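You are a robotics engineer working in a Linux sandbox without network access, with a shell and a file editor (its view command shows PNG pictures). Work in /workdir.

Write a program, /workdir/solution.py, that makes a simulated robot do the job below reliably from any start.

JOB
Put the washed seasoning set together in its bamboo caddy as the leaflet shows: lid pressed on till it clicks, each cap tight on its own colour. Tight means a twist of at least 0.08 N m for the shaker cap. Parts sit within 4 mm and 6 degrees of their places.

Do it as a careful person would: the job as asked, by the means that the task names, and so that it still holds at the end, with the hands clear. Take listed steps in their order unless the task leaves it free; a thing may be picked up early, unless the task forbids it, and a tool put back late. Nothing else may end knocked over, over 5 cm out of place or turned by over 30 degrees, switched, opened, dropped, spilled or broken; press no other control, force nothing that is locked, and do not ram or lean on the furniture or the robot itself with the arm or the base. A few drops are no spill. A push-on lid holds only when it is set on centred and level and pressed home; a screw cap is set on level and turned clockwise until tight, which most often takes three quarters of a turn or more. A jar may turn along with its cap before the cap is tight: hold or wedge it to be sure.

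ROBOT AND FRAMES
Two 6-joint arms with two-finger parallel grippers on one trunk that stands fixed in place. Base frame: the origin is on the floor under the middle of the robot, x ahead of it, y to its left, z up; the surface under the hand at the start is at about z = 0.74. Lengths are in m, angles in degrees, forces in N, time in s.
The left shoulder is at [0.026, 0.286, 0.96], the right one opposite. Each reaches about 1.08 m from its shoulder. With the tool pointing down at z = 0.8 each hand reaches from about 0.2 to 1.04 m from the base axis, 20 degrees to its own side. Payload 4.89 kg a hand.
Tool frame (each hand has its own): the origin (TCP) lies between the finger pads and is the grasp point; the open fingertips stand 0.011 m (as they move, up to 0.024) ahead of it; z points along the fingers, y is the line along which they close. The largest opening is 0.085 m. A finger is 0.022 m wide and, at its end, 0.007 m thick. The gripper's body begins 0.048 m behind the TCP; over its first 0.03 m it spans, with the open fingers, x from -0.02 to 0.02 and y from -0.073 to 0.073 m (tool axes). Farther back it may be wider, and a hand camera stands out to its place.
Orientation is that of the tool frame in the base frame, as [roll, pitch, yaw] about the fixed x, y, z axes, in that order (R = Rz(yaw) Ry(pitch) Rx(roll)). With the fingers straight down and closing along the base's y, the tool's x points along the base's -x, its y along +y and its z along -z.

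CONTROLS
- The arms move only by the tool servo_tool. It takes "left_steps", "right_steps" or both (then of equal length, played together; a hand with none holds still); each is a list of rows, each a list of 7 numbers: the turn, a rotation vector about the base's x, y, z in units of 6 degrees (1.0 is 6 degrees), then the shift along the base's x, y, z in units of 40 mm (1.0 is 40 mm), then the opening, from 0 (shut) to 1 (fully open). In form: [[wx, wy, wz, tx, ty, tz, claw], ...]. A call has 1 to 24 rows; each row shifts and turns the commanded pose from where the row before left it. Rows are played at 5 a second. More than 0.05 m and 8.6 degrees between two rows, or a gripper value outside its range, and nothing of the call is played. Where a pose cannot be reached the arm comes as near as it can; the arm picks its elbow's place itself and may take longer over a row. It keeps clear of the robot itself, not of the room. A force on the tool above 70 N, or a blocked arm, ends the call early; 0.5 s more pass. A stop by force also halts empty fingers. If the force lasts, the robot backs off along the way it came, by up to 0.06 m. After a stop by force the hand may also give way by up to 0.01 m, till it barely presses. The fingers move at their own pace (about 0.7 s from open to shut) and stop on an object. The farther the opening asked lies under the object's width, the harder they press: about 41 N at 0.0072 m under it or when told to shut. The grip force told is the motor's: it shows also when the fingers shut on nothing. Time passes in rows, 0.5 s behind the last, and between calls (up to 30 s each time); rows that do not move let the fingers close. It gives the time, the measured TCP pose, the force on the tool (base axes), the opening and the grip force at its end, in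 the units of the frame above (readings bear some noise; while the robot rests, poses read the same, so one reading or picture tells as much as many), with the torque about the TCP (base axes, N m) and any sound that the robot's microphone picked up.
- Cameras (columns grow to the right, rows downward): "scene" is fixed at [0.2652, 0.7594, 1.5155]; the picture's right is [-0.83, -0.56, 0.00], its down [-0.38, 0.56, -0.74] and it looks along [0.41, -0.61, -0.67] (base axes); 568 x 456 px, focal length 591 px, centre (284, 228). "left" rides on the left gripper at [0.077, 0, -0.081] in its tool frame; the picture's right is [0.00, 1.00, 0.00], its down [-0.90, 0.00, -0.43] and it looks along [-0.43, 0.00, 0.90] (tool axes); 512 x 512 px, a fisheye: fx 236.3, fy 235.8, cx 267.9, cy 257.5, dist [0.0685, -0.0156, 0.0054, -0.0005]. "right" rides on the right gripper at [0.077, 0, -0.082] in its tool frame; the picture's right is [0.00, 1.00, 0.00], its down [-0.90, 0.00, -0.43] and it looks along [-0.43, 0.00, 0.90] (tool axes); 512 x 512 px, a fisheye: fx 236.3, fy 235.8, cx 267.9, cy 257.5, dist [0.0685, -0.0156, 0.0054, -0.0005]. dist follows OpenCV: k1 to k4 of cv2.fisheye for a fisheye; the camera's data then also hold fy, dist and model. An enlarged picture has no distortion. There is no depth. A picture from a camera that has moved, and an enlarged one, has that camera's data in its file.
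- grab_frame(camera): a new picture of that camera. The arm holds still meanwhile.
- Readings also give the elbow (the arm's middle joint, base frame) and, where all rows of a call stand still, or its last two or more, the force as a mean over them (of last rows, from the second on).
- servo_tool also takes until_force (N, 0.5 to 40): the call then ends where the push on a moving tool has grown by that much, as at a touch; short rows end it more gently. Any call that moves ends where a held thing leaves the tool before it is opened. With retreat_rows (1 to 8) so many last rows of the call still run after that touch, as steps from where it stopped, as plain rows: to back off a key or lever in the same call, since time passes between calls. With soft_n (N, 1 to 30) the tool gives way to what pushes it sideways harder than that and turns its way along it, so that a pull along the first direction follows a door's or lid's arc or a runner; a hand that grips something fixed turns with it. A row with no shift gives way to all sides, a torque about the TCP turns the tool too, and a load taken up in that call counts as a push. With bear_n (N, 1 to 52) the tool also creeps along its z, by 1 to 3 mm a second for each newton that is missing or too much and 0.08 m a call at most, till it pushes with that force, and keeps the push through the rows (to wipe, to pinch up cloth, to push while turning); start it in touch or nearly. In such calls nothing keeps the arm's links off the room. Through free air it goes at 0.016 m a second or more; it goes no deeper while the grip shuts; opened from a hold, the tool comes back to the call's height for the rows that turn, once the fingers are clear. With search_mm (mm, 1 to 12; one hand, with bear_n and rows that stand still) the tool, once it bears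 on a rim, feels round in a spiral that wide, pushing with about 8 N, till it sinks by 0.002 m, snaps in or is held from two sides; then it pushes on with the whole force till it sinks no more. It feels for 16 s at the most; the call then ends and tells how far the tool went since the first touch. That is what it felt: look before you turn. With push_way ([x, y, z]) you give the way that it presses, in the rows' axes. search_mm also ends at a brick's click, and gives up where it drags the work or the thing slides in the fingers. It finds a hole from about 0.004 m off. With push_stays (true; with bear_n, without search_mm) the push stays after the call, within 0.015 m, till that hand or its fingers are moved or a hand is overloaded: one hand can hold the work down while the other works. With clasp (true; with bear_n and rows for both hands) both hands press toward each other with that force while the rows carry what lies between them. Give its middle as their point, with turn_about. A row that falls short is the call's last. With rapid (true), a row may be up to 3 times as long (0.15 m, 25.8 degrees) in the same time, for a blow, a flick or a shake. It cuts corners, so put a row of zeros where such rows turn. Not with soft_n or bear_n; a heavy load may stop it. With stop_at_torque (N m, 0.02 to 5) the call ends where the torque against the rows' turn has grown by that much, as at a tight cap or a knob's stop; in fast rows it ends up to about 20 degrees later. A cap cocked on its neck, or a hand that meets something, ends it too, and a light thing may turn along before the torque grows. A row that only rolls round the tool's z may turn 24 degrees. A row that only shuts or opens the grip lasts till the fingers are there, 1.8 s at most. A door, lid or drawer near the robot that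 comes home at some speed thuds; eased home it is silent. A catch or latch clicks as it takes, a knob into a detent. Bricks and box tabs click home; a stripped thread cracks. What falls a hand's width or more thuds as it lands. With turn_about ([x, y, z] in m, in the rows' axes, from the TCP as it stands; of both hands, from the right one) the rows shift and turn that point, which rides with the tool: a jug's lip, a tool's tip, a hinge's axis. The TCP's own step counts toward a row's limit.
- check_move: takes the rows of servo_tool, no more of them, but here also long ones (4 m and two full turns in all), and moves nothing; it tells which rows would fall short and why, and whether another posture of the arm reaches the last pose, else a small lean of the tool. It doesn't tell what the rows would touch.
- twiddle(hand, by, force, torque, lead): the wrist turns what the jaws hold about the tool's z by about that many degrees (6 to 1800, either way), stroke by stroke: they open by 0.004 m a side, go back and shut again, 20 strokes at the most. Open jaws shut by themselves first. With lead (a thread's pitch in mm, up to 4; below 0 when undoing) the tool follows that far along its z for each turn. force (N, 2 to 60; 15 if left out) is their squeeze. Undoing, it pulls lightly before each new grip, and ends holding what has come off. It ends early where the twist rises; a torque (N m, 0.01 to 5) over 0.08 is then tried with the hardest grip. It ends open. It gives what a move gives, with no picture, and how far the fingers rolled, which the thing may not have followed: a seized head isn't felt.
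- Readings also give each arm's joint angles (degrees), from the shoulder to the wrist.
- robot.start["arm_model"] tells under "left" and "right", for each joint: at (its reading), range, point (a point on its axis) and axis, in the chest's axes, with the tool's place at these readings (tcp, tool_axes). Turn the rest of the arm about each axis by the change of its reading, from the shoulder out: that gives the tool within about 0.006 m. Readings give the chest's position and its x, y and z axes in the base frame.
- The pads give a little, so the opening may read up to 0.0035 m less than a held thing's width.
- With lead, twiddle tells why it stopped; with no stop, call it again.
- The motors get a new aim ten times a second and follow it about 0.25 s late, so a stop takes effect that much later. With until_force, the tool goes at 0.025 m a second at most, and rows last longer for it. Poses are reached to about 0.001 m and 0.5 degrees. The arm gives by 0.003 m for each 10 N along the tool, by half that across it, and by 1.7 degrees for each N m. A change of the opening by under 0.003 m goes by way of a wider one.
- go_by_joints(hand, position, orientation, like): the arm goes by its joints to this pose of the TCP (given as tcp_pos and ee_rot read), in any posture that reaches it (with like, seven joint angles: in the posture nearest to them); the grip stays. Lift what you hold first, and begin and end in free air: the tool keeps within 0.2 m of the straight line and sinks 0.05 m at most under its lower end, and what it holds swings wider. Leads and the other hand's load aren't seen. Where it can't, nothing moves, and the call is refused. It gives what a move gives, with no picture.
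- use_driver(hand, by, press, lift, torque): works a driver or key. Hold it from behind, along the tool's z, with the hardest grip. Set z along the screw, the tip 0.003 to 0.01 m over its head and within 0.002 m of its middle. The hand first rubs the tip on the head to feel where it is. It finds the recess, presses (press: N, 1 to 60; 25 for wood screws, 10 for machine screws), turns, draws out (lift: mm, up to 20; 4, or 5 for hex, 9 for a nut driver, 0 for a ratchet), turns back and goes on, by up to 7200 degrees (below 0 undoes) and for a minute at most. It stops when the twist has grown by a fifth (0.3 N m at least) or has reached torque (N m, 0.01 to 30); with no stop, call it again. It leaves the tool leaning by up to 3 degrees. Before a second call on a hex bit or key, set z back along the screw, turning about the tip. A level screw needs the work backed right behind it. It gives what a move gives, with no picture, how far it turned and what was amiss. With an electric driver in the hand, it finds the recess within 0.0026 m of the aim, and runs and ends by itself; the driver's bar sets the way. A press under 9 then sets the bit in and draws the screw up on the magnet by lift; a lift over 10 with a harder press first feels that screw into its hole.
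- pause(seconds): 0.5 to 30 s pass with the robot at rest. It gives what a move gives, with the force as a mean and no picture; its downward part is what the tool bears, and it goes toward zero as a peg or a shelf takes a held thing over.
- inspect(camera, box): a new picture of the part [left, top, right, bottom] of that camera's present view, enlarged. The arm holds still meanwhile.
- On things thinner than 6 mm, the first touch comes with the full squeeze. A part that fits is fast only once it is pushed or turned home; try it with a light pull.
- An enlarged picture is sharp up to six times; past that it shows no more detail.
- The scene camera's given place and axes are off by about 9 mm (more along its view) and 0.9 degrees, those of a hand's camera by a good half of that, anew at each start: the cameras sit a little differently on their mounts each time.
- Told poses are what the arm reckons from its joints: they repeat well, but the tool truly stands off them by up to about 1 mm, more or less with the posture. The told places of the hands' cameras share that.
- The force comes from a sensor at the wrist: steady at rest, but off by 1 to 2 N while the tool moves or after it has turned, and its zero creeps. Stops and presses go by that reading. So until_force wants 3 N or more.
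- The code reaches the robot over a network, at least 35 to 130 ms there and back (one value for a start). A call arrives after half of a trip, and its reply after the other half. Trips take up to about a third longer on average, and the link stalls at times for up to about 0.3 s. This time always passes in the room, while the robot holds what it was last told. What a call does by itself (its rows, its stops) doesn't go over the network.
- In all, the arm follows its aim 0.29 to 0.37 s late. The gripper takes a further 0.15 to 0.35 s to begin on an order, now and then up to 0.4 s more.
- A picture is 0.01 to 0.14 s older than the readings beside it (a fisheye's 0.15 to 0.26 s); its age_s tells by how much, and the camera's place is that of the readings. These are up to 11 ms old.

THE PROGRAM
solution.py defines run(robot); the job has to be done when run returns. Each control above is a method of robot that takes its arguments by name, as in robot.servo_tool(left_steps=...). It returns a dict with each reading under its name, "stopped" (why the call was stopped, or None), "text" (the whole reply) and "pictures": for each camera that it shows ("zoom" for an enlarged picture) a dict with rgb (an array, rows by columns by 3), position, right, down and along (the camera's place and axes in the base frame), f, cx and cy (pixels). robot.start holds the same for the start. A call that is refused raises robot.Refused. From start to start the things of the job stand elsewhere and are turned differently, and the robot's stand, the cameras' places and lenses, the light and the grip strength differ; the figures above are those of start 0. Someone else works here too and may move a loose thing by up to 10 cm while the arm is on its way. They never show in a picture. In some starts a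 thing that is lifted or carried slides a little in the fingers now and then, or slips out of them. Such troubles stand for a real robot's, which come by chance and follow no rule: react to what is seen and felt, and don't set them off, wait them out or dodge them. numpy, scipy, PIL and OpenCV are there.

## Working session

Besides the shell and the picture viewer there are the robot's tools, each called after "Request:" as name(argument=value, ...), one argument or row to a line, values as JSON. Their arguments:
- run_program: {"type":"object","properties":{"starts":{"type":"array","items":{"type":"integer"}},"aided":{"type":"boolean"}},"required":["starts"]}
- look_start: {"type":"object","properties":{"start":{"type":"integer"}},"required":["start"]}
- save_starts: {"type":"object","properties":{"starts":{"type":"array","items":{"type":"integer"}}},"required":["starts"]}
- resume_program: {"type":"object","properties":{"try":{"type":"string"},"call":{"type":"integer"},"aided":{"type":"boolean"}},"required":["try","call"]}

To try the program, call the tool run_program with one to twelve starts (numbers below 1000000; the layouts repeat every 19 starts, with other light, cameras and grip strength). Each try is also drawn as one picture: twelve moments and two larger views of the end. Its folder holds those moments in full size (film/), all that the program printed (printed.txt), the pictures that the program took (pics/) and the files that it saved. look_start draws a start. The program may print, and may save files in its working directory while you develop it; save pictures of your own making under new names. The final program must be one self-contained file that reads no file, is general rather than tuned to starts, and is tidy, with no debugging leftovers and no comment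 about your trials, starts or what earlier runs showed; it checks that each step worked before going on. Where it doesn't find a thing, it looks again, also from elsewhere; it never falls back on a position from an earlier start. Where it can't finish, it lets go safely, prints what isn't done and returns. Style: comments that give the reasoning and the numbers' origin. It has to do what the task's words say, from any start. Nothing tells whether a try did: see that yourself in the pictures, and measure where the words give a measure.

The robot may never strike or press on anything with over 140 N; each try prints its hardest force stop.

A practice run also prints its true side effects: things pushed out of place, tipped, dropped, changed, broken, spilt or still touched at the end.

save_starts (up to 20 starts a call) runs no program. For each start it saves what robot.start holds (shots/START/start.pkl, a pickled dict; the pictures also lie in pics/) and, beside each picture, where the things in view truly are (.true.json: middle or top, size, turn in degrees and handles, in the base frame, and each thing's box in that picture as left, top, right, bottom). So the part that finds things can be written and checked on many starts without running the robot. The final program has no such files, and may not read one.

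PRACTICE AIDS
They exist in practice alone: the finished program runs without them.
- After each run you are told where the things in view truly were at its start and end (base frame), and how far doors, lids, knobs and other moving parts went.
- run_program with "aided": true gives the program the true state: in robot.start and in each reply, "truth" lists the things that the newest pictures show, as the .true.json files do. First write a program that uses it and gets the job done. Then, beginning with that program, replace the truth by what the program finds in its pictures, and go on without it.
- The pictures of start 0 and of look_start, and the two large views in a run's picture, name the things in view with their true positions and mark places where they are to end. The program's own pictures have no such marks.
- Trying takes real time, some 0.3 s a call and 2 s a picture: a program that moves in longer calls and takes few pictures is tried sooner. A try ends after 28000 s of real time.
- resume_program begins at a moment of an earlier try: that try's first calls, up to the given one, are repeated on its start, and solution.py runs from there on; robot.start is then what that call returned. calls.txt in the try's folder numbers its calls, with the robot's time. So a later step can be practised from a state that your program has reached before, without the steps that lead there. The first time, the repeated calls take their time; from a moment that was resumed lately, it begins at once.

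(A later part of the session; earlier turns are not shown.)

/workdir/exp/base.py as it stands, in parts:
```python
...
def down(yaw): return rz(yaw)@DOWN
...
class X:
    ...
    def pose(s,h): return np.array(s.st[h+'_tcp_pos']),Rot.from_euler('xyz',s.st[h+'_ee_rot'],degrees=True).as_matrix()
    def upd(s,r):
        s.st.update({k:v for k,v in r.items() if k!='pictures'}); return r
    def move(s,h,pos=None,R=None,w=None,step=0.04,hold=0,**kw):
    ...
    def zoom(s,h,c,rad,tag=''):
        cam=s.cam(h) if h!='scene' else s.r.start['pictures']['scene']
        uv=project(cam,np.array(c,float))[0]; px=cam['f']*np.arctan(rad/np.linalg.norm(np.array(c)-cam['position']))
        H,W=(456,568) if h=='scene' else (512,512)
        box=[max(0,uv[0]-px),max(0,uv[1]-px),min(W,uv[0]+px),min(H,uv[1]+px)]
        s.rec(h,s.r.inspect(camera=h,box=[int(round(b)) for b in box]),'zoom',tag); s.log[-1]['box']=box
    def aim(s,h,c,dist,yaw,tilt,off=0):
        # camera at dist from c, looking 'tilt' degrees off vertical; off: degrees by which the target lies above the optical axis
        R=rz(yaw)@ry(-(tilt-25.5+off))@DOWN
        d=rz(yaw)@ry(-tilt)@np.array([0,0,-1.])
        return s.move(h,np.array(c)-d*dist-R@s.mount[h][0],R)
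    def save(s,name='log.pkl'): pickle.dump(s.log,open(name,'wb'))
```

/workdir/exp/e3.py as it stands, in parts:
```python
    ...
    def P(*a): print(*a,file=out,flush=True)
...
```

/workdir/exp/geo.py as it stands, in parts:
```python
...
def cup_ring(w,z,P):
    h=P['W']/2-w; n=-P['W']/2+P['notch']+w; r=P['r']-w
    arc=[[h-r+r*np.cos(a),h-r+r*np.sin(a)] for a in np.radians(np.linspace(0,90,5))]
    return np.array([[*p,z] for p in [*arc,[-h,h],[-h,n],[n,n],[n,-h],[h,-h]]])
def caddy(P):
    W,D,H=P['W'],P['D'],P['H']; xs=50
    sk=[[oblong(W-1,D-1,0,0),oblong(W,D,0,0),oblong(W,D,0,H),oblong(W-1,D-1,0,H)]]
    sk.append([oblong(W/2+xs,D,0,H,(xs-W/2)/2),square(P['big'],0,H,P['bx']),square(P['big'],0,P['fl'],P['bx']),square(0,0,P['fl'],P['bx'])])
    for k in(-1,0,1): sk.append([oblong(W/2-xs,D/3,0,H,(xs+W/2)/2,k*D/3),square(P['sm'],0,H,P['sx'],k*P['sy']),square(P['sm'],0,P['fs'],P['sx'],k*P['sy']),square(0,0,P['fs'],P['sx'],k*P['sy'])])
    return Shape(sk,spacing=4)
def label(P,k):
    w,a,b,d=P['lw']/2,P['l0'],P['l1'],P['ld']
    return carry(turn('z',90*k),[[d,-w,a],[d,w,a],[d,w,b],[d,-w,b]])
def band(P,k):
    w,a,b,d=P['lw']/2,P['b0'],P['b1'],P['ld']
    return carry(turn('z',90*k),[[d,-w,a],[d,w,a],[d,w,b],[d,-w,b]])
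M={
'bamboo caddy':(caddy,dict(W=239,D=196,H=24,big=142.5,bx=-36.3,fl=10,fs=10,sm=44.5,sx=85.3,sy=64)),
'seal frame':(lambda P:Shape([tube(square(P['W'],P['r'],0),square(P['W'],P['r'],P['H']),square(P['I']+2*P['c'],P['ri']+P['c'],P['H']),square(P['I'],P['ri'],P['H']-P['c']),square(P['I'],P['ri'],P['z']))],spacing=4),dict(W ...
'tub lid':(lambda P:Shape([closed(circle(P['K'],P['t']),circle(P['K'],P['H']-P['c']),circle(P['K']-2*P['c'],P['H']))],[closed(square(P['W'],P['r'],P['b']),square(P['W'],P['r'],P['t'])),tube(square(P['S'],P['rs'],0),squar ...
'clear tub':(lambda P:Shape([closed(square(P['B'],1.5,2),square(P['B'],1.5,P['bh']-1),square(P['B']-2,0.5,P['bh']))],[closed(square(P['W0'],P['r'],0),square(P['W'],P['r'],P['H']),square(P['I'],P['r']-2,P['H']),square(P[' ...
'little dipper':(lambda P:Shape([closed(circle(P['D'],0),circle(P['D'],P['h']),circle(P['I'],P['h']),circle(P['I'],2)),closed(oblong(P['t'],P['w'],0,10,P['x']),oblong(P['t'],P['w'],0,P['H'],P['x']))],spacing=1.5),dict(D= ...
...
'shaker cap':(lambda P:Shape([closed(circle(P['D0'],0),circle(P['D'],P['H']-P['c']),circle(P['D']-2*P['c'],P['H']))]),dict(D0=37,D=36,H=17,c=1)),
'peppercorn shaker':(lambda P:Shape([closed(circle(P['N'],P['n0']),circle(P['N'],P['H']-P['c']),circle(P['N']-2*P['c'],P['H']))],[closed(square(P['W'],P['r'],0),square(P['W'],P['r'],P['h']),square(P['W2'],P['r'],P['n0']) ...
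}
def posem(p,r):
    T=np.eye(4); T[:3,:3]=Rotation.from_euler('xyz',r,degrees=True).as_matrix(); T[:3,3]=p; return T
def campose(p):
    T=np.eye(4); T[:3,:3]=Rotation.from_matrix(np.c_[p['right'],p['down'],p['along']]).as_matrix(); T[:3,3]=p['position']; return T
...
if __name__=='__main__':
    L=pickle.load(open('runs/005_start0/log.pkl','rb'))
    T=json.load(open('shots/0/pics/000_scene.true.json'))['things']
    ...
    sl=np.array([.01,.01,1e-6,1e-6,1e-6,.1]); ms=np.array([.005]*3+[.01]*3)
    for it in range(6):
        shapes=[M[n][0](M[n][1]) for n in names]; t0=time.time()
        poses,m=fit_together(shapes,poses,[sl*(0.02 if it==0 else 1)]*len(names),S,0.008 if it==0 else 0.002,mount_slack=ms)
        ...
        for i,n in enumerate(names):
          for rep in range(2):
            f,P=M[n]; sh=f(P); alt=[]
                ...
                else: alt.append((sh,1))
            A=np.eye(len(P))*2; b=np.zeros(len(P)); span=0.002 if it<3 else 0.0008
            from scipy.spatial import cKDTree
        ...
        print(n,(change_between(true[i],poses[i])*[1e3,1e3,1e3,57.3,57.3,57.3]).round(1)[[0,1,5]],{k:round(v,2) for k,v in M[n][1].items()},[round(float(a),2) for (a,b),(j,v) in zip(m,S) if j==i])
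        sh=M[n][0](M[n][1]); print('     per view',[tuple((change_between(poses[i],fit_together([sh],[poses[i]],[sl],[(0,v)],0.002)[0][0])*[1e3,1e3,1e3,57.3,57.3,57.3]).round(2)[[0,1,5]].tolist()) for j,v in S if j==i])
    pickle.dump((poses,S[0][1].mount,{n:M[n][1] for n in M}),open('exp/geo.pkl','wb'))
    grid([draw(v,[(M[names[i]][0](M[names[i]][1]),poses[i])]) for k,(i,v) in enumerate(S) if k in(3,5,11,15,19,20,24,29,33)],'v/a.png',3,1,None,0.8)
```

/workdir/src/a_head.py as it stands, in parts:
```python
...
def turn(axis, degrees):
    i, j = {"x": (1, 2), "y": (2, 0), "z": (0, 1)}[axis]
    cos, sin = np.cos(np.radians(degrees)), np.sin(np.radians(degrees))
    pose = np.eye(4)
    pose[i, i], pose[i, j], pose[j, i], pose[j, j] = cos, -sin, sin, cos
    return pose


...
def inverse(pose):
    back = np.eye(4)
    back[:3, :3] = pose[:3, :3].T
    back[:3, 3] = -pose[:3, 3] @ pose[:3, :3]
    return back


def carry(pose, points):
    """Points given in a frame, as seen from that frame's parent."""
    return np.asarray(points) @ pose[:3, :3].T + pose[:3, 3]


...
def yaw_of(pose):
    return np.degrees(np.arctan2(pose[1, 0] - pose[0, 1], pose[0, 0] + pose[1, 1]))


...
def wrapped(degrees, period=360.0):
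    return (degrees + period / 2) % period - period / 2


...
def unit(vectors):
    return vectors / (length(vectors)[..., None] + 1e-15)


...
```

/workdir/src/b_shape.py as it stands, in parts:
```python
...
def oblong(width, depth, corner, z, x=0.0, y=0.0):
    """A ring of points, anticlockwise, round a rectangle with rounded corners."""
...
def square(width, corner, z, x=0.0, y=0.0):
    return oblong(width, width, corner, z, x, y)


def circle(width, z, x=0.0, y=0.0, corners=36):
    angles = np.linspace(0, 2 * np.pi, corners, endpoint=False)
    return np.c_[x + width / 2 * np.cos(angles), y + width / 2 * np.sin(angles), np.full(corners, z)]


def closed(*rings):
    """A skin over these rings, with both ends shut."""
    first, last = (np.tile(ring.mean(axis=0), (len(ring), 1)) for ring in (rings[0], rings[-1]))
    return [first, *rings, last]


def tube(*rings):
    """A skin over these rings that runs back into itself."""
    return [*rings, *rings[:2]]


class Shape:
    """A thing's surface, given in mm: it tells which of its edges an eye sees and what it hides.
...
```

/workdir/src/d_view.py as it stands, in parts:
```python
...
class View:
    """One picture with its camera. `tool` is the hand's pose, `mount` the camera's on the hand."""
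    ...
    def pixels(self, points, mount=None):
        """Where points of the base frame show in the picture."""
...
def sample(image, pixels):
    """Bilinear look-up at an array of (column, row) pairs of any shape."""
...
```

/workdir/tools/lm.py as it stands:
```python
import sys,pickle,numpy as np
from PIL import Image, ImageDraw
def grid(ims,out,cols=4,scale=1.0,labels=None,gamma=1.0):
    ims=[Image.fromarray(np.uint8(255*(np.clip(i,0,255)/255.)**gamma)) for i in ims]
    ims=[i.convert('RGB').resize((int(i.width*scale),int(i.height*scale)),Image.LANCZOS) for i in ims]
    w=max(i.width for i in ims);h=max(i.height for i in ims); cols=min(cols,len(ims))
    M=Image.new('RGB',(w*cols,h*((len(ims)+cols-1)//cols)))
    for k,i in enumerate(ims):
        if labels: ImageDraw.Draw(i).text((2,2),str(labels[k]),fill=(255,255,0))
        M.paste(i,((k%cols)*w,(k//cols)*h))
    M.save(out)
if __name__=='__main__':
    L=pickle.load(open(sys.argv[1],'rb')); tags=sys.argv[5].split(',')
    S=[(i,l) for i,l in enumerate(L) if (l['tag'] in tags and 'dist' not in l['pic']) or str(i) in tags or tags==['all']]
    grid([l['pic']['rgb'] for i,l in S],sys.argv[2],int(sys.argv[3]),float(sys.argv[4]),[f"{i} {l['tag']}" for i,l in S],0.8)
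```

```bash
cd /workdir; D=$(ls -d runs/* | tail -1); cat $D/out.txt
```

```text
long 4.1 err mm [-0.9 -0.6 -0.1] [ 0.1  0.2 -0.1] F [0.2, -0.1, 1.0] [0.0, 0.03, -0.02] 0.0852 0.1 None []
pause 5.2 err mm [-0.2  0.2 -0.3] [-0. -0.  0.] F [0.2, 0.0, 0.8] [0.02, 0.03, 0.0] 0.0852 0.1 None []
pause 6.3 err mm [-0.2  0.2 -0.3] [-0. -0.  0.] F [0.6, -0.1, 1.2] [0.01, 0.09, -0.01] 0.0852 0.1 None []
pause 7.3 err mm [-0.2  0.2 -0.3] [-0. -0.  0.] F [0.8, -0.3, 0.9] [0.05, 0.11, 0.01] 0.0852 0.0 None []
[0.3, 0, 0] 8.3 err mm [-0.5  0.2 -0.3] [-0. -0.  0.] F [0.6, -0.3, 1.5] [0.04, 0.1, 0.01] 0.0852 0.0 None []
[-0.3, 0, 0] 9.2 err mm [-0.2  0.2 -0.3] [-0. -0.  0.] F [0.7, -0.5, 1.1] [0.07, 0.1, 0.0] 0.0852 0.0 None []
[0, 0.5, 0] 10.2 err mm [-0.2 -0.3 -0.3] [-0. -0.  0.] F [0.9, -0.3, 1.5] [0.05, 0.12, -0.01] 0.0852 0.0 None []
[0, -0.5, 0] 11.1 err mm [-0.2  0.2 -0.3] [-0. -0.  0.] F [0.7, -0.1, 1.2] [0.03, 0.1, -0.01] 0.0852 0.0 None []
[1, 0, 0] 12.1 err mm [ 0.  -0.1 -0.5] [ 0.   0.1 -0.1] F [0.4, -0.3, 0.7] [0.04, 0.05, 0.01] 0.0852 0.0 None []
[0, -1, 0] 13.0 err mm [ 0.2  0.1 -0.3] [-0.   0.  -0.1] F [-0.1, 0.2, 0.2] [-0.03, -0.01, -0.01] 0.0852 0.0 None []
[0, 0, -10] 14.0 err mm [ 0.  -0.4  0.2] [-0.   0.  -0.1] F [0.7, -0.3, 1.5] [0.03, 0.09, 0.0] 0.0852 0.0 None []
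[0, 0, -10] 15.0 err mm [-0.2 -0.1 -0.1] [-0.   0.  -0.1] F [0.1, -0.1, 0.9] [0.0, 0.03, -0.01] 0.0852 0.1 None []
[2, 2, 0] 15.9 err mm [-0.2  0.4  0.1] [ 0.   0.1 -0.1] F [0.1, -0.6, 1.5] [0.1, 0.01, -0.03] 0.0852 0.1 None []
[0, 0, 0] 16.9 err mm [-0.3  0.2  0.1] [-0.   0.  -0.1] F [0.5, -0.4, 1.4] [0.05, 0.06, -0.03] 0.0852 0.1 None []
[0, 0, 0] 17.8 err mm [-0.3  0.2  0.1] [-0.   0.  -0.1] F [0.3, -0.5, 1.5] [0.07, 0.03, -0.03] 0.0852 0.0 None []
long hold2 21.0 err mm [-0.5 -0.2 -0.2] [-0.1 -0.2 -0.1] F [-1.0, 1.2, 1.5] [-0.2, -0.12, -0.01] 0.0852 0.0 None []
pause 22.2 err mm [-0.4 -0.1 -0.1] [-0.  -0.3 -0.1] F [-0.8, 0.9, 1.3] [-0.14, -0.11, 0.0] 0.0852 0.0 None []
pause 23.3 err mm [-0.4 -0.1 -0.1] [-0.  -0.3 -0.1] F [-0.7, 0.9, 1.6] [-0.14, -0.09, 0.0] 0.0852 0.0 None []
shut 25.6 err mm [0.1 0.  0.1] [ 0.  -0.2  0.2] F [0.5, -0.1, 1.0] [-0.03, 0.08, 0.01] 0.0 29.8 None []
touch 30.3 err mm [0. 0. 0.] [0. 0. 0.] F [0.0, -0.4, 0.9] [0.08, -0.03, 0.0] 0.0 30.1 stopped in row 20 (left hand): the force on the tool changed by as much as was asked; the commanded pose now lies on the row's line, as far along as the tool got ["stopped in row 20 (left hand): the force on the tool changed by as much as was asked; the commanded pose now lies on the row's line, as far along as the tool got"]
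[0.6272, 0.2568, 0.764]
pause 31.4 err mm [0. 0. 0.] [0. 0. 0.] F [-0.2, 0.2, 0.9] [0.01, -0.01, 0.01] 0.0 29.5 None []
zero 32.7 err mm [0. 0. 0.] [0. 0. 0.] F [0.0, 0.0, 0.7] [0.04, 0.01, 0.01] 0.0 29.3 None []
up 34.1 err mm [ 0.   0.  -0.7] [0. 0. 0.] F [0.0, 0.3, 0.0] [-0.02, -0.01, -0.02] 0.0 29.3 None []
touch 35.6 err mm [0. 0. 0.] [0. 0. 0.] F [-0.2, 0.0, 1.8] [-0.02, -0.03, 0.0] 0.0 29.8 stopped in row 4 (left hand): the force on the tool changed by as much as was asked; the commanded pose now lies on the row's line, as far along as the tool got ["stopped in row 4 (left hand): the force on the tool changed by as much as was asked; the commanded pose now lies on the row's line, as far along as the tool got"]
[0.6267, 0.2574, 0.7636]
up 37.0 err mm [-0.2 -0.2  0.2] [ 0.  -0.1  0. ] F [0.2, -0.7, -0.9] [0.09, 0.02, 0.01] 0.0 29.9 None []
bear 39.9 err mm [-0.2 -0.1 -9.8] [0. 0. 0.] F [-2.7, 0.4, 9.7] [0.02, 0.09, 0.03] 0.0 29.8 None []
[0.6265, 0.2573, 0.7638]
pause 41.0 err mm [-0.2 -0.1 -9.8] [0. 0. 0.] F [-2.8, 0.3, 9.9] [0.03, 0.07, 0.03] 0.0 29.5 None []
up 42.4 err mm [ 0.2  0.  -4.4] [ 0.  -0.1  0. ] F [0.0, 0.0, 0.0] [0.01, 0.01, 0.0] 0.0 29.8 None []
w0.01 43.7 err mm [0.  0.  0.1] [0. 0. 0.] F [0.0, 0.0, 0.1] [0.01, -0.01, -0.01] 0.01 0.2 None []
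w0.02 45.1 err mm [0.  0.  0.1] [0. 0. 0.] F [-0.6, -0.2, -0.2] [0.05, -0.08, 0.0] 0.02 0.1 None []
w0.03 46.4 err mm [0.  0.  0.1] [0. 0. 0.] F [-0.4, 0.0, 0.0] [0.0, -0.06, 0.0] 0.03 0.0 None []
w0.045 47.8 err mm [0.  0.  0.1] [0. 0. 0.] F [-0.7, -0.3, -0.2] [0.04, -0.1, 0.0] 0.0449 0.0 None []
w0.06 49.1 err mm [0.  0.  0.1] [0. 0. 0.] F [-0.7, -0.3, -0.4] [0.03, -0.08, 0.01] 0.0601 0.0 None []
w0.07 50.3 err mm [0.  0.  0.1] [0. 0. 0.] F [-0.3, 0.1, 0.0] [-0.02, -0.03, 0.0] 0.0699 0.0 None []
w0.085 51.8 err mm [0.  0.  0.1] [0. 0. 0.] F [-0.6, -0.1, 0.0] [0.01, -0.07, 0.0] 0.0852 0.1 None []
touch 54.9 err mm [0. 0. 0.] [0. 0. 0.] F [0.8, 0.6, 0.7] [-0.04, 0.06, -0.01] 0.0852 0.0 stopped in row 12 (left hand): the force on the tool changed by as much as was asked; the commanded pose now lies on the row's line, as far along as the tool got ["stopped in row 12 (left hand): the force on the tool changed by as much as was asked; the commanded pose now lies on the row's line, as far along as the tool got"]
[0.6267, 0.2572, 0.7508]
```

```bash
cd /workdir
python3 - <<'EOF'
s=open('exp/geo.py').read()
s=s.replace("005_start0","006_start0").replace("range(6):\n        shapes","range(8):\n        shapes")
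s=s.replace("span=0.002 if it<3 else 0.0008","span=0.001 if it<5 else 0.0005").replace("for rep in range(2):","for rep in range(2 if it>1 else 0):")
s=s.replace("big=142.5,bx=-36.3,fl=10,fs=10,sm=44.5,sx=85.3","big=143,bx=-36.4,fl=8,fs=8,sm=44.4,sx=85.6").replace("W=144,r=16,H=10,I=122,ri=6,z=3,c=1","W=144,r=18,H=10,I=124.4,ri=8,z=0.1,c=0.01").replace("W=140,r=14,b=8,t=11,S=121,I=117,rs=6,ri=4,K=28,H=33,c=2","W=140,r=16,b=6,t=9,S=123,I=117,rs=8,ri=5,K=28,H=33,c=2").replace("r=14,H=72,I=135.5,f=2.5,B=22,bh=7","r=16,H=72,I=135.5,f=3,B=22,bh=6").replace("l0=14,l1=44,b0=23,b1=35","l0=20,l1=48,b0=28.5,b1=39.5").replace("n0=66","n0=67.5").replace("h=60,lw","h=61.5,lw").replace("b=35,bt","b=32,bt")
s=s.replace("(3,5,11,15,19,20,24,29,33)","(1,6,9,14,13,22,25,33,34)")
open('exp/geo.py','w').write(s)
EOF
python3 exp/geo.py
```

```text
0 0.6 [ 0.04  1.63  0.61 -0.15  0.28  0.48] 0.827
1 0.4 [ 0.03  1.57  0.64 -0.16  0.28  0.46] 0.825
2 0.4 [ 0.03  1.59  0.64 -0.16  0.28  0.47] 0.825
3 0.4 [ 0.06  1.9   0.69 -0.1   0.27  0.54] 0.881
4 0.5 [ 0.13  1.89  0.73 -0.1   0.26  0.54] 0.911
5 0.4 [ 0.18  1.88  0.76 -0.1   0.25  0.53] 0.913
6 0.4 [ 0.2   1.83  0.78 -0.11  0.24  0.51] 0.918
7 0.5 [ 0.19  1.81  0.8  -0.11  0.25  0.49] 0.919
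bamboo caddy [-0.4  0.7 -0.1] {'W': 238.69, 'D': 195.78, 'H': 23.16, 'big': 143.07, 'bx': -36.48, 'fl': 8.24, 'fs': 7.87, 'sm': 44.23, 'sx': 85.52, 'sy': 64.05} [0.93, 0.98, 0.92, 0.87]
     per view [(-0.03, 0.07, -0.07), (-0.01, -0.08, 0.03), (0.05, -0.13, -0.03), (0.02, 0.18, 0.01)]
seal frame [-0.6  0.3 -0.2] {'W': 144.53, 'r': 17.96, 'H': 8.56, 'I': 124.77, 'ri': 8.24, 'z': -0.61, 'c': -0.06} [0.98, 1.0, 0.87, 0.94]
     per view [(0.02, -0.04, -0.0), (0.15, -0.1, -0.01), (-0.03, -0.01, -0.08), (-0.11, 0.1, -0.01)]
tub lid [-0.2  0.2  0.4] {'W': 140.15, 'r': 15.69, 'b': 6.89, 't': 9.75, 'S': 122.94, 'I': 117.05, 'rs': 8.85, 'ri': 6.0, 'K': 27.73, 'H': 33.17, 'c': 2.32} [0.94, 0.81, 0.99, 0.96]
     per view [(0.12, 0.0, 0.0), (0.15, -0.15, 0.02), (-0.04, -0.12, 0.0), (-0.18, 0.22, -0.02)]
clear tub [-0.2  0.3 -0.2] {'W': 140.23, 'W0': 139.69, 'I0': 133.47, 'r': 15.53, 'H': 71.2, 'I': 135.77, 'f': 2.1, 'B': 20.66, 'bh': 10.15} [1.0, 0.95, 0.83, 0.86]
     per view [(-0.01, 0.26, -0.05), (-0.23, -0.09, -0.06), (0.33, -0.16, 0.03), (0.12, 0.01, 0.0)]
little dipper [0.2 0.3 0.8] {'D': 20.0, 'h': 13.92, 'I': 14.04, 't': 3.26, 'w': 9.6, 'x': 6.38, 'H': 59.48} [0.94, 0.94, 0.9, 0.94]
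     per view [(0.01, -0.02, -1.08), (-0.06, 0.07, 0.73), (0.16, 0.12, -0.25), (0.09, -0.01, -0.86)]
dipper well [-0.5  0.2  0.2] {'W': 29.59, 'r': 4.15, 'H': 45.56, 'I': 23.47} [0.88, 0.98, 0.95, 0.94]
     per view [(-0.21, -0.27, -0.35), (0.14, -0.02, -0.42), (-0.15, 0.32, -0.17), (-0.27, -0.13, -0.31)]
corner cup [-0.4  0.7  0.1] {'W': 65.44, 'notch': 15.06, 'r': 13.28, 'H': 49.08, 'w': 2.42, 't': -0.11, 'b': 27.66, 'bt': 48.63, 'y': 0.4} [0.79, 0.84, 0.89, 0.79]
     per view [(-0.07, 0.02, -0.04), (0.12, 0.0, 0.09), (0.06, -0.09, -0.03), (-0.08, 0.11, -0.01)]
shaker cap [ 0.3  0.3 -3.7] {'D0': 37.27, 'D': 37.15, 'H': 15.51, 'c': -0.02} [0.98, 0.87, 0.91, 1.0]
     per view [(-0.08, -0.16, 0.27), (0.4, 0.16, 1.02), (-0.13, 0.27, -1.55), (-0.03, -0.11, 0.84)]
peppercorn shaker [-0.3 -0.1 -0.9] {'N': 29.78, 'n0': 67.34, 'H': 79.52, 'hz': 80.71, 'c': 0.4, 'W': 41.51, 'W2': 33.14, 'r': 4.86, 'h': 62.33, 'lw': 30.22, 'l0': 21.04, 'l1': 43.55, 'b0': 30.48, 'b1': 39.31, 'ld': 21.2, 'hd': 2.6, 'hr': 7.04} [0.94, 0.92, 0.92, 0.96]
     per view [(0.06, -0.17, 0.12), (-0.02, 0.04, 0.13), (-0.01, 0.08, 0.09), (-0.05, -0.02, 0.48)]
```

View /workdir/v/a.png

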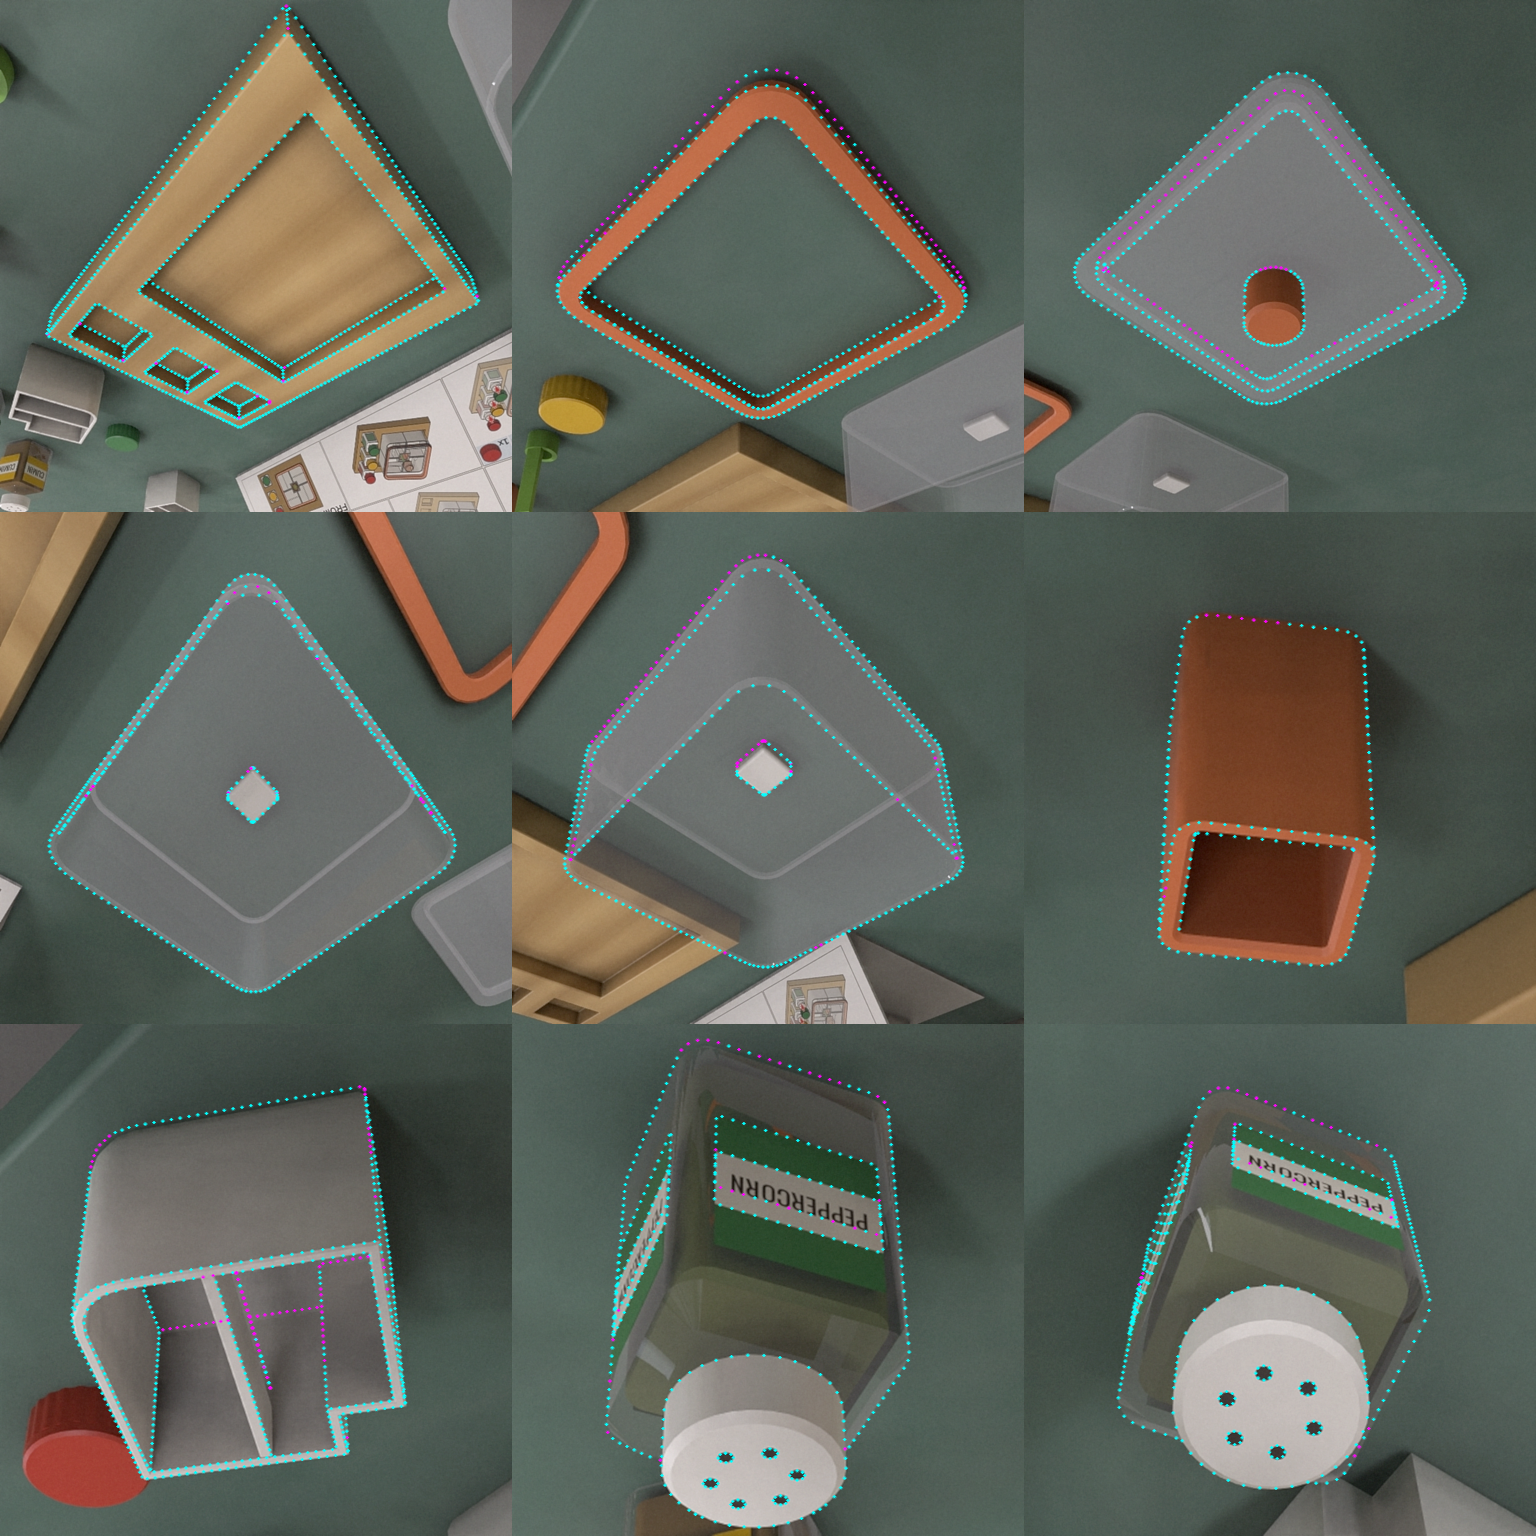

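```bash
cd /workdir; cat > exp/e4.py <<'EOF'
def run(robot):
    x=X(robot)
    T=robot.start['truth']
    def f(n,i=0): return np.array([t for t in T if t['name']==n][i]['centre'])
    x.move('right',[0.5,-0.65,1.05],down(0))
    for n,c,d,y,t,rad in (('lid',f('tub lid')+[0,-0.04,0],0.3,0,80,0.055),('frame',f('seal frame')+[-0.05,0.06,0],0.2,0,84,0.035),('tub',f('clear tub')-[0,0,0.03],0.3,0,76,0.05),('well',f('dipper well'),0.22,-36,80,0.04),('cup',f('corner cup'),0.22,-34,80,0.05),('cap',f('shaker cap',1),0.2,-20,80,0.035)):
        r=x.aim('left',c+[0,0,0.12],d,y,t,off=10)
        r=x.aim('left',c,d,y,t,off=10)
        x.upd(robot.pause(seconds=1)); x.cmd['left']=x.pose('left')
        x.zoom('left',c,rad,n)
        r=x.aim('left',c+[0,0,0.12],d,y,t,off=10)
    x.save()
EOF
cat exp/base.py exp/e4.py > solution.py
cat > exp/side.py <<'EOF'
exec(open('exp/geo.py').read().split("if __name__")[0])
import glob
L=pickle.load(open(sorted(glob.glob('runs/*/log.pkl'))[-1],'rb'))
l=pickle.load(open('runs/006_start0/log.pkl','rb'))[3]; told=inverse(posem(l['st']['left_tcp_pos'],l['st']['left_ee_rot']))@campose(l['pic'])
poses,mount,_=pickle.load(open('exp/geo.pkl','rb'))
ims=[]
for l,i,off,half in zip(L,(2,1,3,5,6,7),([-0.055,-0.06,0.005],[-0.056,0.066,0.005],[0,0,0.005],[0,0,0.02],[0,0,0.025],[0,0,0.01]),(0.02,0.02,0.02,0.03,0.04,0.025)):
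    v=View(l['pic'],campose(l['pic'])@inverse(told),mount)
    c=poses[i][:3,3]+carry(turn('z',wrapped(yaw_of(poses[i]),90)),off); s=unit(np.cross(UP,c-v.eye))
    g=np.linspace(-half,half,520); a,b=np.meshgrid(g,-g); im=sample(v.rgb,v.pixels(c+a[...,None]*s+b[...,None]*UP))
    for k in np.arange(-13,14)*0.005:
        q=int(round((k+half)/2/half*519))
        if 0<=q<520: im[q,::4]=255 if abs(k)<1e-6 else 140; im[::4,q]=255 if abs(k)<1e-6 else 140
    ims.append(im)
grid(ims,'v/a.png',3,1,[l['tag'] for l in L],0.7)
EOF
```

```text
(no output)
```

Request:
run_program(
  starts=[0],
  aided=true,
)

```text
start 0: the program ran to its end; ended at 40 s after 31 calls; force stops 0; side effects: none; picture: runs/007_start0/film.png
truly, at the start (base frame, m): clear tub middle [0.802, 0.28, 0.776], turned 180.0 degrees; dipper well middle [0.622, -0.039, 0.763], turned 126.0 degrees; corner cup middle [0.564, -0.121, 0.765], turned 146.0 degrees; corner cup middle [0.642, -0.469, 0.765], turned -57.0 degrees; corner cup middle [0.73, -0.144, 0.765], turned 11.0 degrees; corner cup middle [0.951, -0.285, 0.765], turned -19.0 degrees; little dipper middle [0.611, 0.061, 0.77], turned 145.0 degrees; seal frame middle [0.627, 0.257, 0.745], turned -92.0 degrees; chilli shaker middle [0.632, -0.359, 0.78], turned 163.0 degrees; cumin shaker middle [0.761, -0.319, 0.78], turned 66.0 degrees; peppercorn shaker middle [0.684, -0.23, 0.78], turned -66.0 degrees; tub lid middle [0.719, 0.482, 0.756], turned -5.0 degrees; shaker cap middle [0.586, -0.21, 0.748], turned 61.0 degrees; shaker cap middle [0.603, 0.119, 0.748], turned 46.0 degrees; shaker cap middle [0.825, -0.202, 0.748], turned 31.0 degrees; bamboo caddy middle [0.79, 0.047, 0.752], turned -90.0 degrees
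truly, at the end (base frame, m): clear tub middle [0.802, 0.28, 0.776], turned 180.0 degrees; dipper well middle [0.622, -0.039, 0.763], turned 126.0 degrees; corner cup middle [0.564, -0.121, 0.765], turned 146.0 degrees; corner cup middle [0.642, -0.469, 0.765], turned -57.0 degrees; corner cup middle [0.73, -0.144, 0.765], turned 11.0 degrees; corner cup middle [0.951, -0.285, 0.765], turned -19.0 degrees; little dipper middle [0.611, 0.061, 0.77], turned 145.0 degrees; seal frame middle [0.627, 0.257, 0.745], turned -92.0 degrees; chilli shaker middle [0.632, -0.359, 0.78], turned 163.0 degrees; cumin shaker middle [0.761, -0.319, 0.78], turned 66.0 degrees; peppercorn shaker middle [0.684, -0.23, 0.78], turned -66.0 degrees; tub lid middle [0.719, 0.482, 0.756], turned -5.0 degrees; shaker cap middle [0.586, -0.21, 0.748], turned 61.0 degrees; shaker cap middle [0.603, 0.119, 0.748], turned 46.0 degrees; shaker cap middle [0.825, -0.202, 0.748], turned 31.0 degrees; bamboo caddy middle [0.79, 0.047, 0.752], turned -90.0 degrees
```

```bash
cd /workdir; python3 exp/side.py
```

```text
(no output)
```

View /workdir/v/a.png

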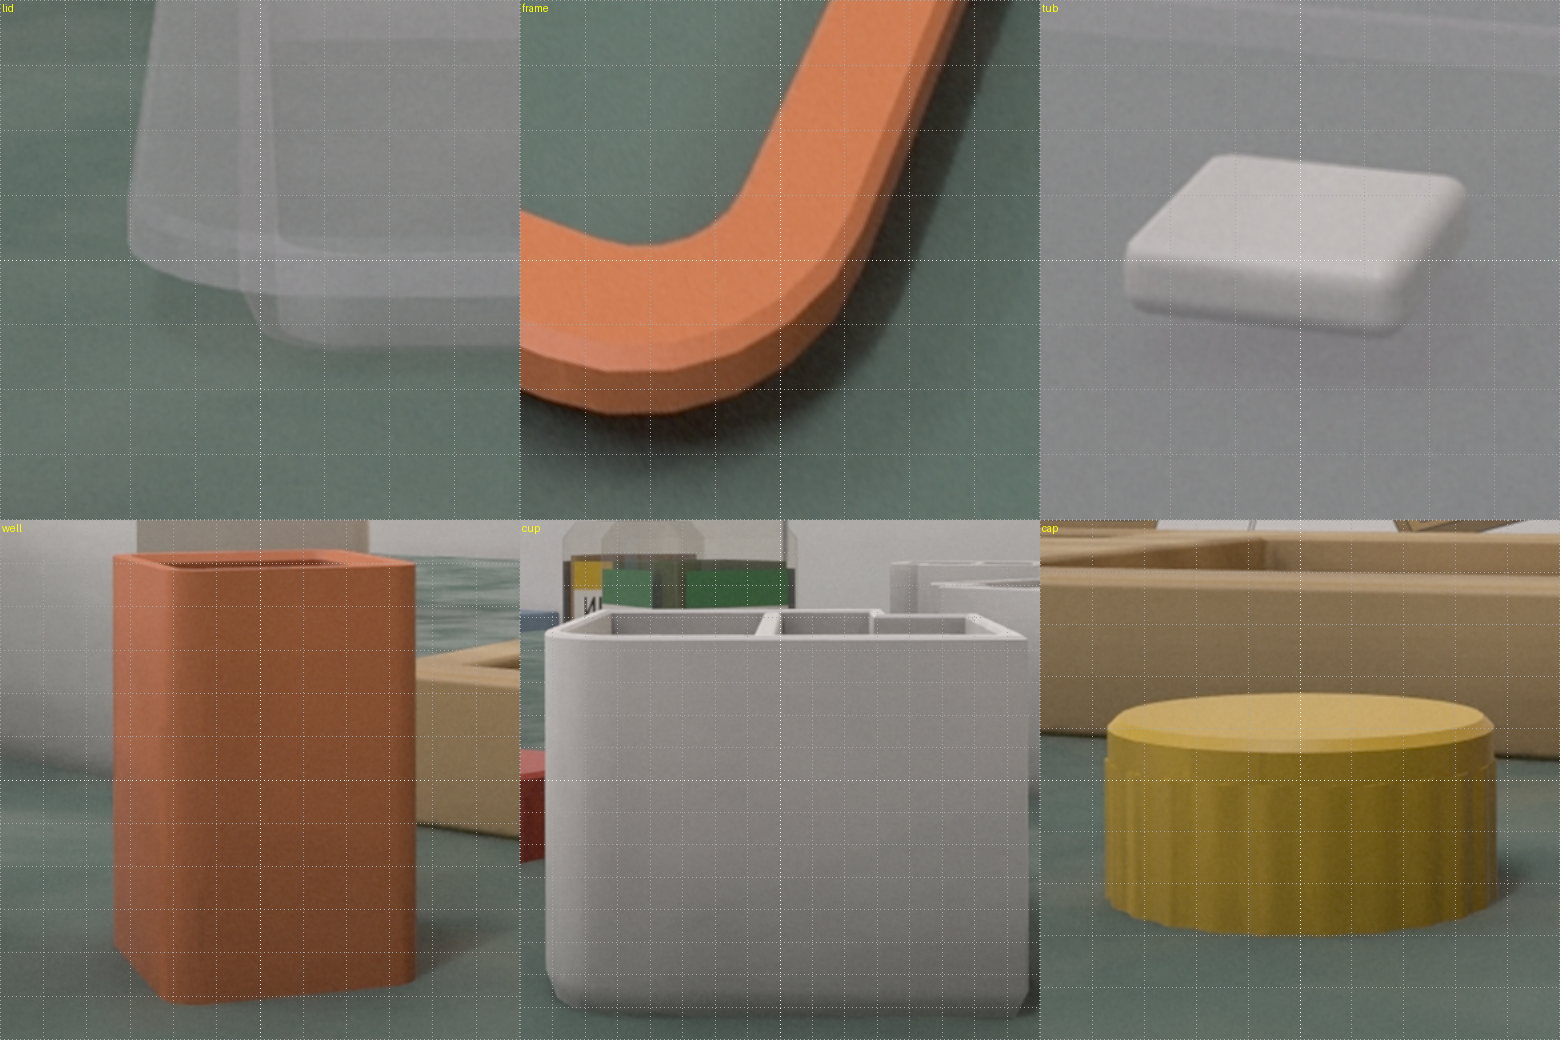

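```bash
cd /workdir; python3 - <<'EOF'
s=open('exp/geo.py').read()
a=s.index("'seal frame':"); b=s.index("def posem")
s=s[:a]+'''
'seal frame':(lambda P:Shape([tube(square(133,12.5,0),square(134,13,P['z']),square(P['W'],P['r'],P['z']),square(P['W'],P['r'],10-P['c']),square(P['W']-2*P['c'],P['r']-1,10),square(P['I'],P['ri'],10),square(P['I0'],P['ri'],0))],spacing=4),dict(W=144.2,r=18,I=124.5,I0=124.5,ri=8,z=6,c=1)),
'tub lid':(lambda P:Shape([closed(circle(P['K'],P['kb']),circle(P['K'],33-P['c']),circle(P['K']-2*P['c'],33))],[closed(square(P['W'],P['r'],P['b']),square(P['W'],P['r'],P['t'])),tube(square(P['S0'],P['rs'],0),square(P['S'],P['rs'],2.5),square(P['S'],P['rs'],P['st']),square(P['I'],P['ri'],P['st']),square(P['I'],P['ri'],0))],spacing=4),dict(W=140,r=16,b=7,t=10,kb=10.5,st=7,S=123,S0=121.5,I=117,rs=8,ri=5,K=28,c=2)),
'clear tub':(lambda P:Shape([closed(square(P['B'],1.5,P['b0']),square(P['B'],1.5,P['bh']-1),square(P['B']-2,0.5,P['bh']))],[tube(square(P['W0'],P['r'],0),square(P['W'],P['r'],3),square(P['W'],P['r'],72),square(P['I'],P['r']-2,72),square(P['I0'],P['r']-2,0)),closed(square(P['F'],P['r']-2,0),square(P['F'],P['r']-2,P['f']))],spacing=4),dict(W=140,W0=139.5,I0=135.5,F=136,r=16,I=135.7,f=3,B=21.5,bh=9,b0=4)),
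'little dipper':(lambda P:Shape([closed(circle(P['D'],0),circle(P['D'],P['h']),circle(P['I'],P['h']),circle(P['I'],2)),closed(oblong(P['t'],P['w'],0,10,P['x']),oblong(P['t'],P['w'],0,60,P['x']))],spacing=1.5),dict(D=20,h=14,I=14,t=3.2,w=10,x=6.4)),
'dipper well':(lambda P:Shape([tube(square(P['W'],P['r'],0),square(P['W'],P['r'],46),square(P['I']+1.6,1.5,46),square(P['I'],0.7,46-0.8),square(P['I'],0.7,0))]),dict(W=29.4,r=4,I=23.5)),
'corner cup':(lambda P:Shape([closed(cup_ring(1,0,P),cup_ring(0,3,P),cup_ring(0,50,P),cup_ring(P['w'],50,P),cup_ring(P['w'],2,P)),closed(oblong(62,P['t'],0,P['b'],0,P['y']),oblong(62,P['t'],0,50,0,P['y']))]),dict(W=65,notch=15.2,r=13,w=2.3,t=2.8,b=30,y=0)),
'shaker cap':(lambda P:Shape([closed(circle(P['D0'],0),circle(P['D'],P['H']-1),circle(P['D']-2,P['H']))]),dict(D0=37.3,D=37,H=17)),
'peppercorn shaker':(lambda P:Shape([closed(circle(P['N'],P['n0']),circle(P['N'],P['H']-1.5),circle(P['N']-3,P['H']))],[closed(square(P['W0'],P['r'],0),square(P['W'],P['r'],3),square(P['W'],P['r'],P['h']),square(33,P['r'],P['n0']))],[label(P,k) for k in range(4)]+[band(P,k) for k in range(4)]+[circle(P['hd'],P['hz'],P['hr']*np.cos(a),P['hr']*np.sin(a),8) for a in np.arange(6)*np.pi/3]),dict(N=30,n0=67.8,H=81,hz=81.1,W0=40,W=42,r=5,h=62,lw=30,l0=21.3,l1=48.7,b0=30.7,b1=39.5,ld=21.2,hd=2.6,hr=7)),
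}
'''+s[b:]
s=s.replace("W,D,H=P['W'],P['D'],P['H']","W,D,H=P['W'],P['D'],24").replace("D=196,H=24,","D=196,")
s=s.replace("span=0.001 if it<5 else 0.0005","span=0.0007 if it<5 else 0.0004").replace("; print('     per view'","; 0 and print('     per view'")
open('exp/geo.py','w').write(s)
EOF
python3 exp/geo.py | tail -10
```

```text
7 0.5 [ 0.54  1.63  0.37 -0.14  0.15  0.46] 0.898
bamboo caddy [-0.4  0.7 -0. ] {'W': 238.61, 'D': 195.67, 'big': 143.04, 'bx': -36.46, 'fl': 8.8, 'fs': 8.6, 'sm': 44.14, 'sx': 85.45, 'sy': 64.0} [0.94, 0.97, 0.92, 0.87]
seal frame [-0.6  0.3 -0.2] {'W': 144.61, 'r': 17.87, 'I': 124.5, 'I0': 124.5, 'ri': 8.17, 'z': 8.75, 'c': 1.09} [0.98, 0.99, 0.84, 0.98]
tub lid [-0.2  0.2  0.4] {'W': 140.22, 'r': 15.62, 'b': 6.85, 't': 10.09, 'kb': 10.94, 'st': 7.34, 'S': 122.94, 'S0': 120.16, 'I': 117.24, 'rs': 8.65, 'ri': 6.01, 'K': 27.94, 'c': 2.04} [0.94, 0.87, 0.98, 0.95]
clear tub [-0.2  0.5 -0.2] {'W': 140.11, 'W0': 138.27, 'I0': 136.08, 'F': 134.17, 'r': 15.49, 'I': 136.21, 'f': 3.56, 'B': 21.0, 'bh': 10.22, 'b0': 4.38} [0.97, 0.96, 0.75, 0.83]
little dipper [0.3 0.3 0.9] {'D': 20.01, 'h': 14.36, 'I': 13.96, 't': 3.25, 'w': 9.63, 'x': 6.44} [0.94, 0.96, 0.89, 0.91]
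dipper well [-0.4  0.3  0.2] {'W': 29.64, 'r': 4.39, 'I': 23.82} [0.73, 0.97, 0.98, 0.72]
corner cup [-0.3  0.8  0.1] {'W': 65.24, 'notch': 15.06, 'r': 12.5, 'w': 2.39, 't': 1.84, 'b': 27.59, 'y': -0.58} [0.81, 0.77, 0.77, 0.7]
shaker cap [0.2 0.3 5.3] {'D0': 37.12, 'D': 37.32, 'H': 16.83} [1.0, 0.74, 0.91, 1.0]
peppercorn shaker [-0.3 -0.2 -0.7] {'N': 29.83, 'n0': 67.7, 'H': 80.91, 'hz': 81.05, 'W0': 38.96, 'W': 41.93, 'r': 5.47, 'h': 62.45, 'lw': 30.19, 'l0': 21.26, 'l1': 43.74, 'b0': 30.69, 'b1': 39.55, 'ld': 21.14, 'hd': 2.61, 'hr': 7.05} [0.96, 0.97, 0.95, 0.94]
```

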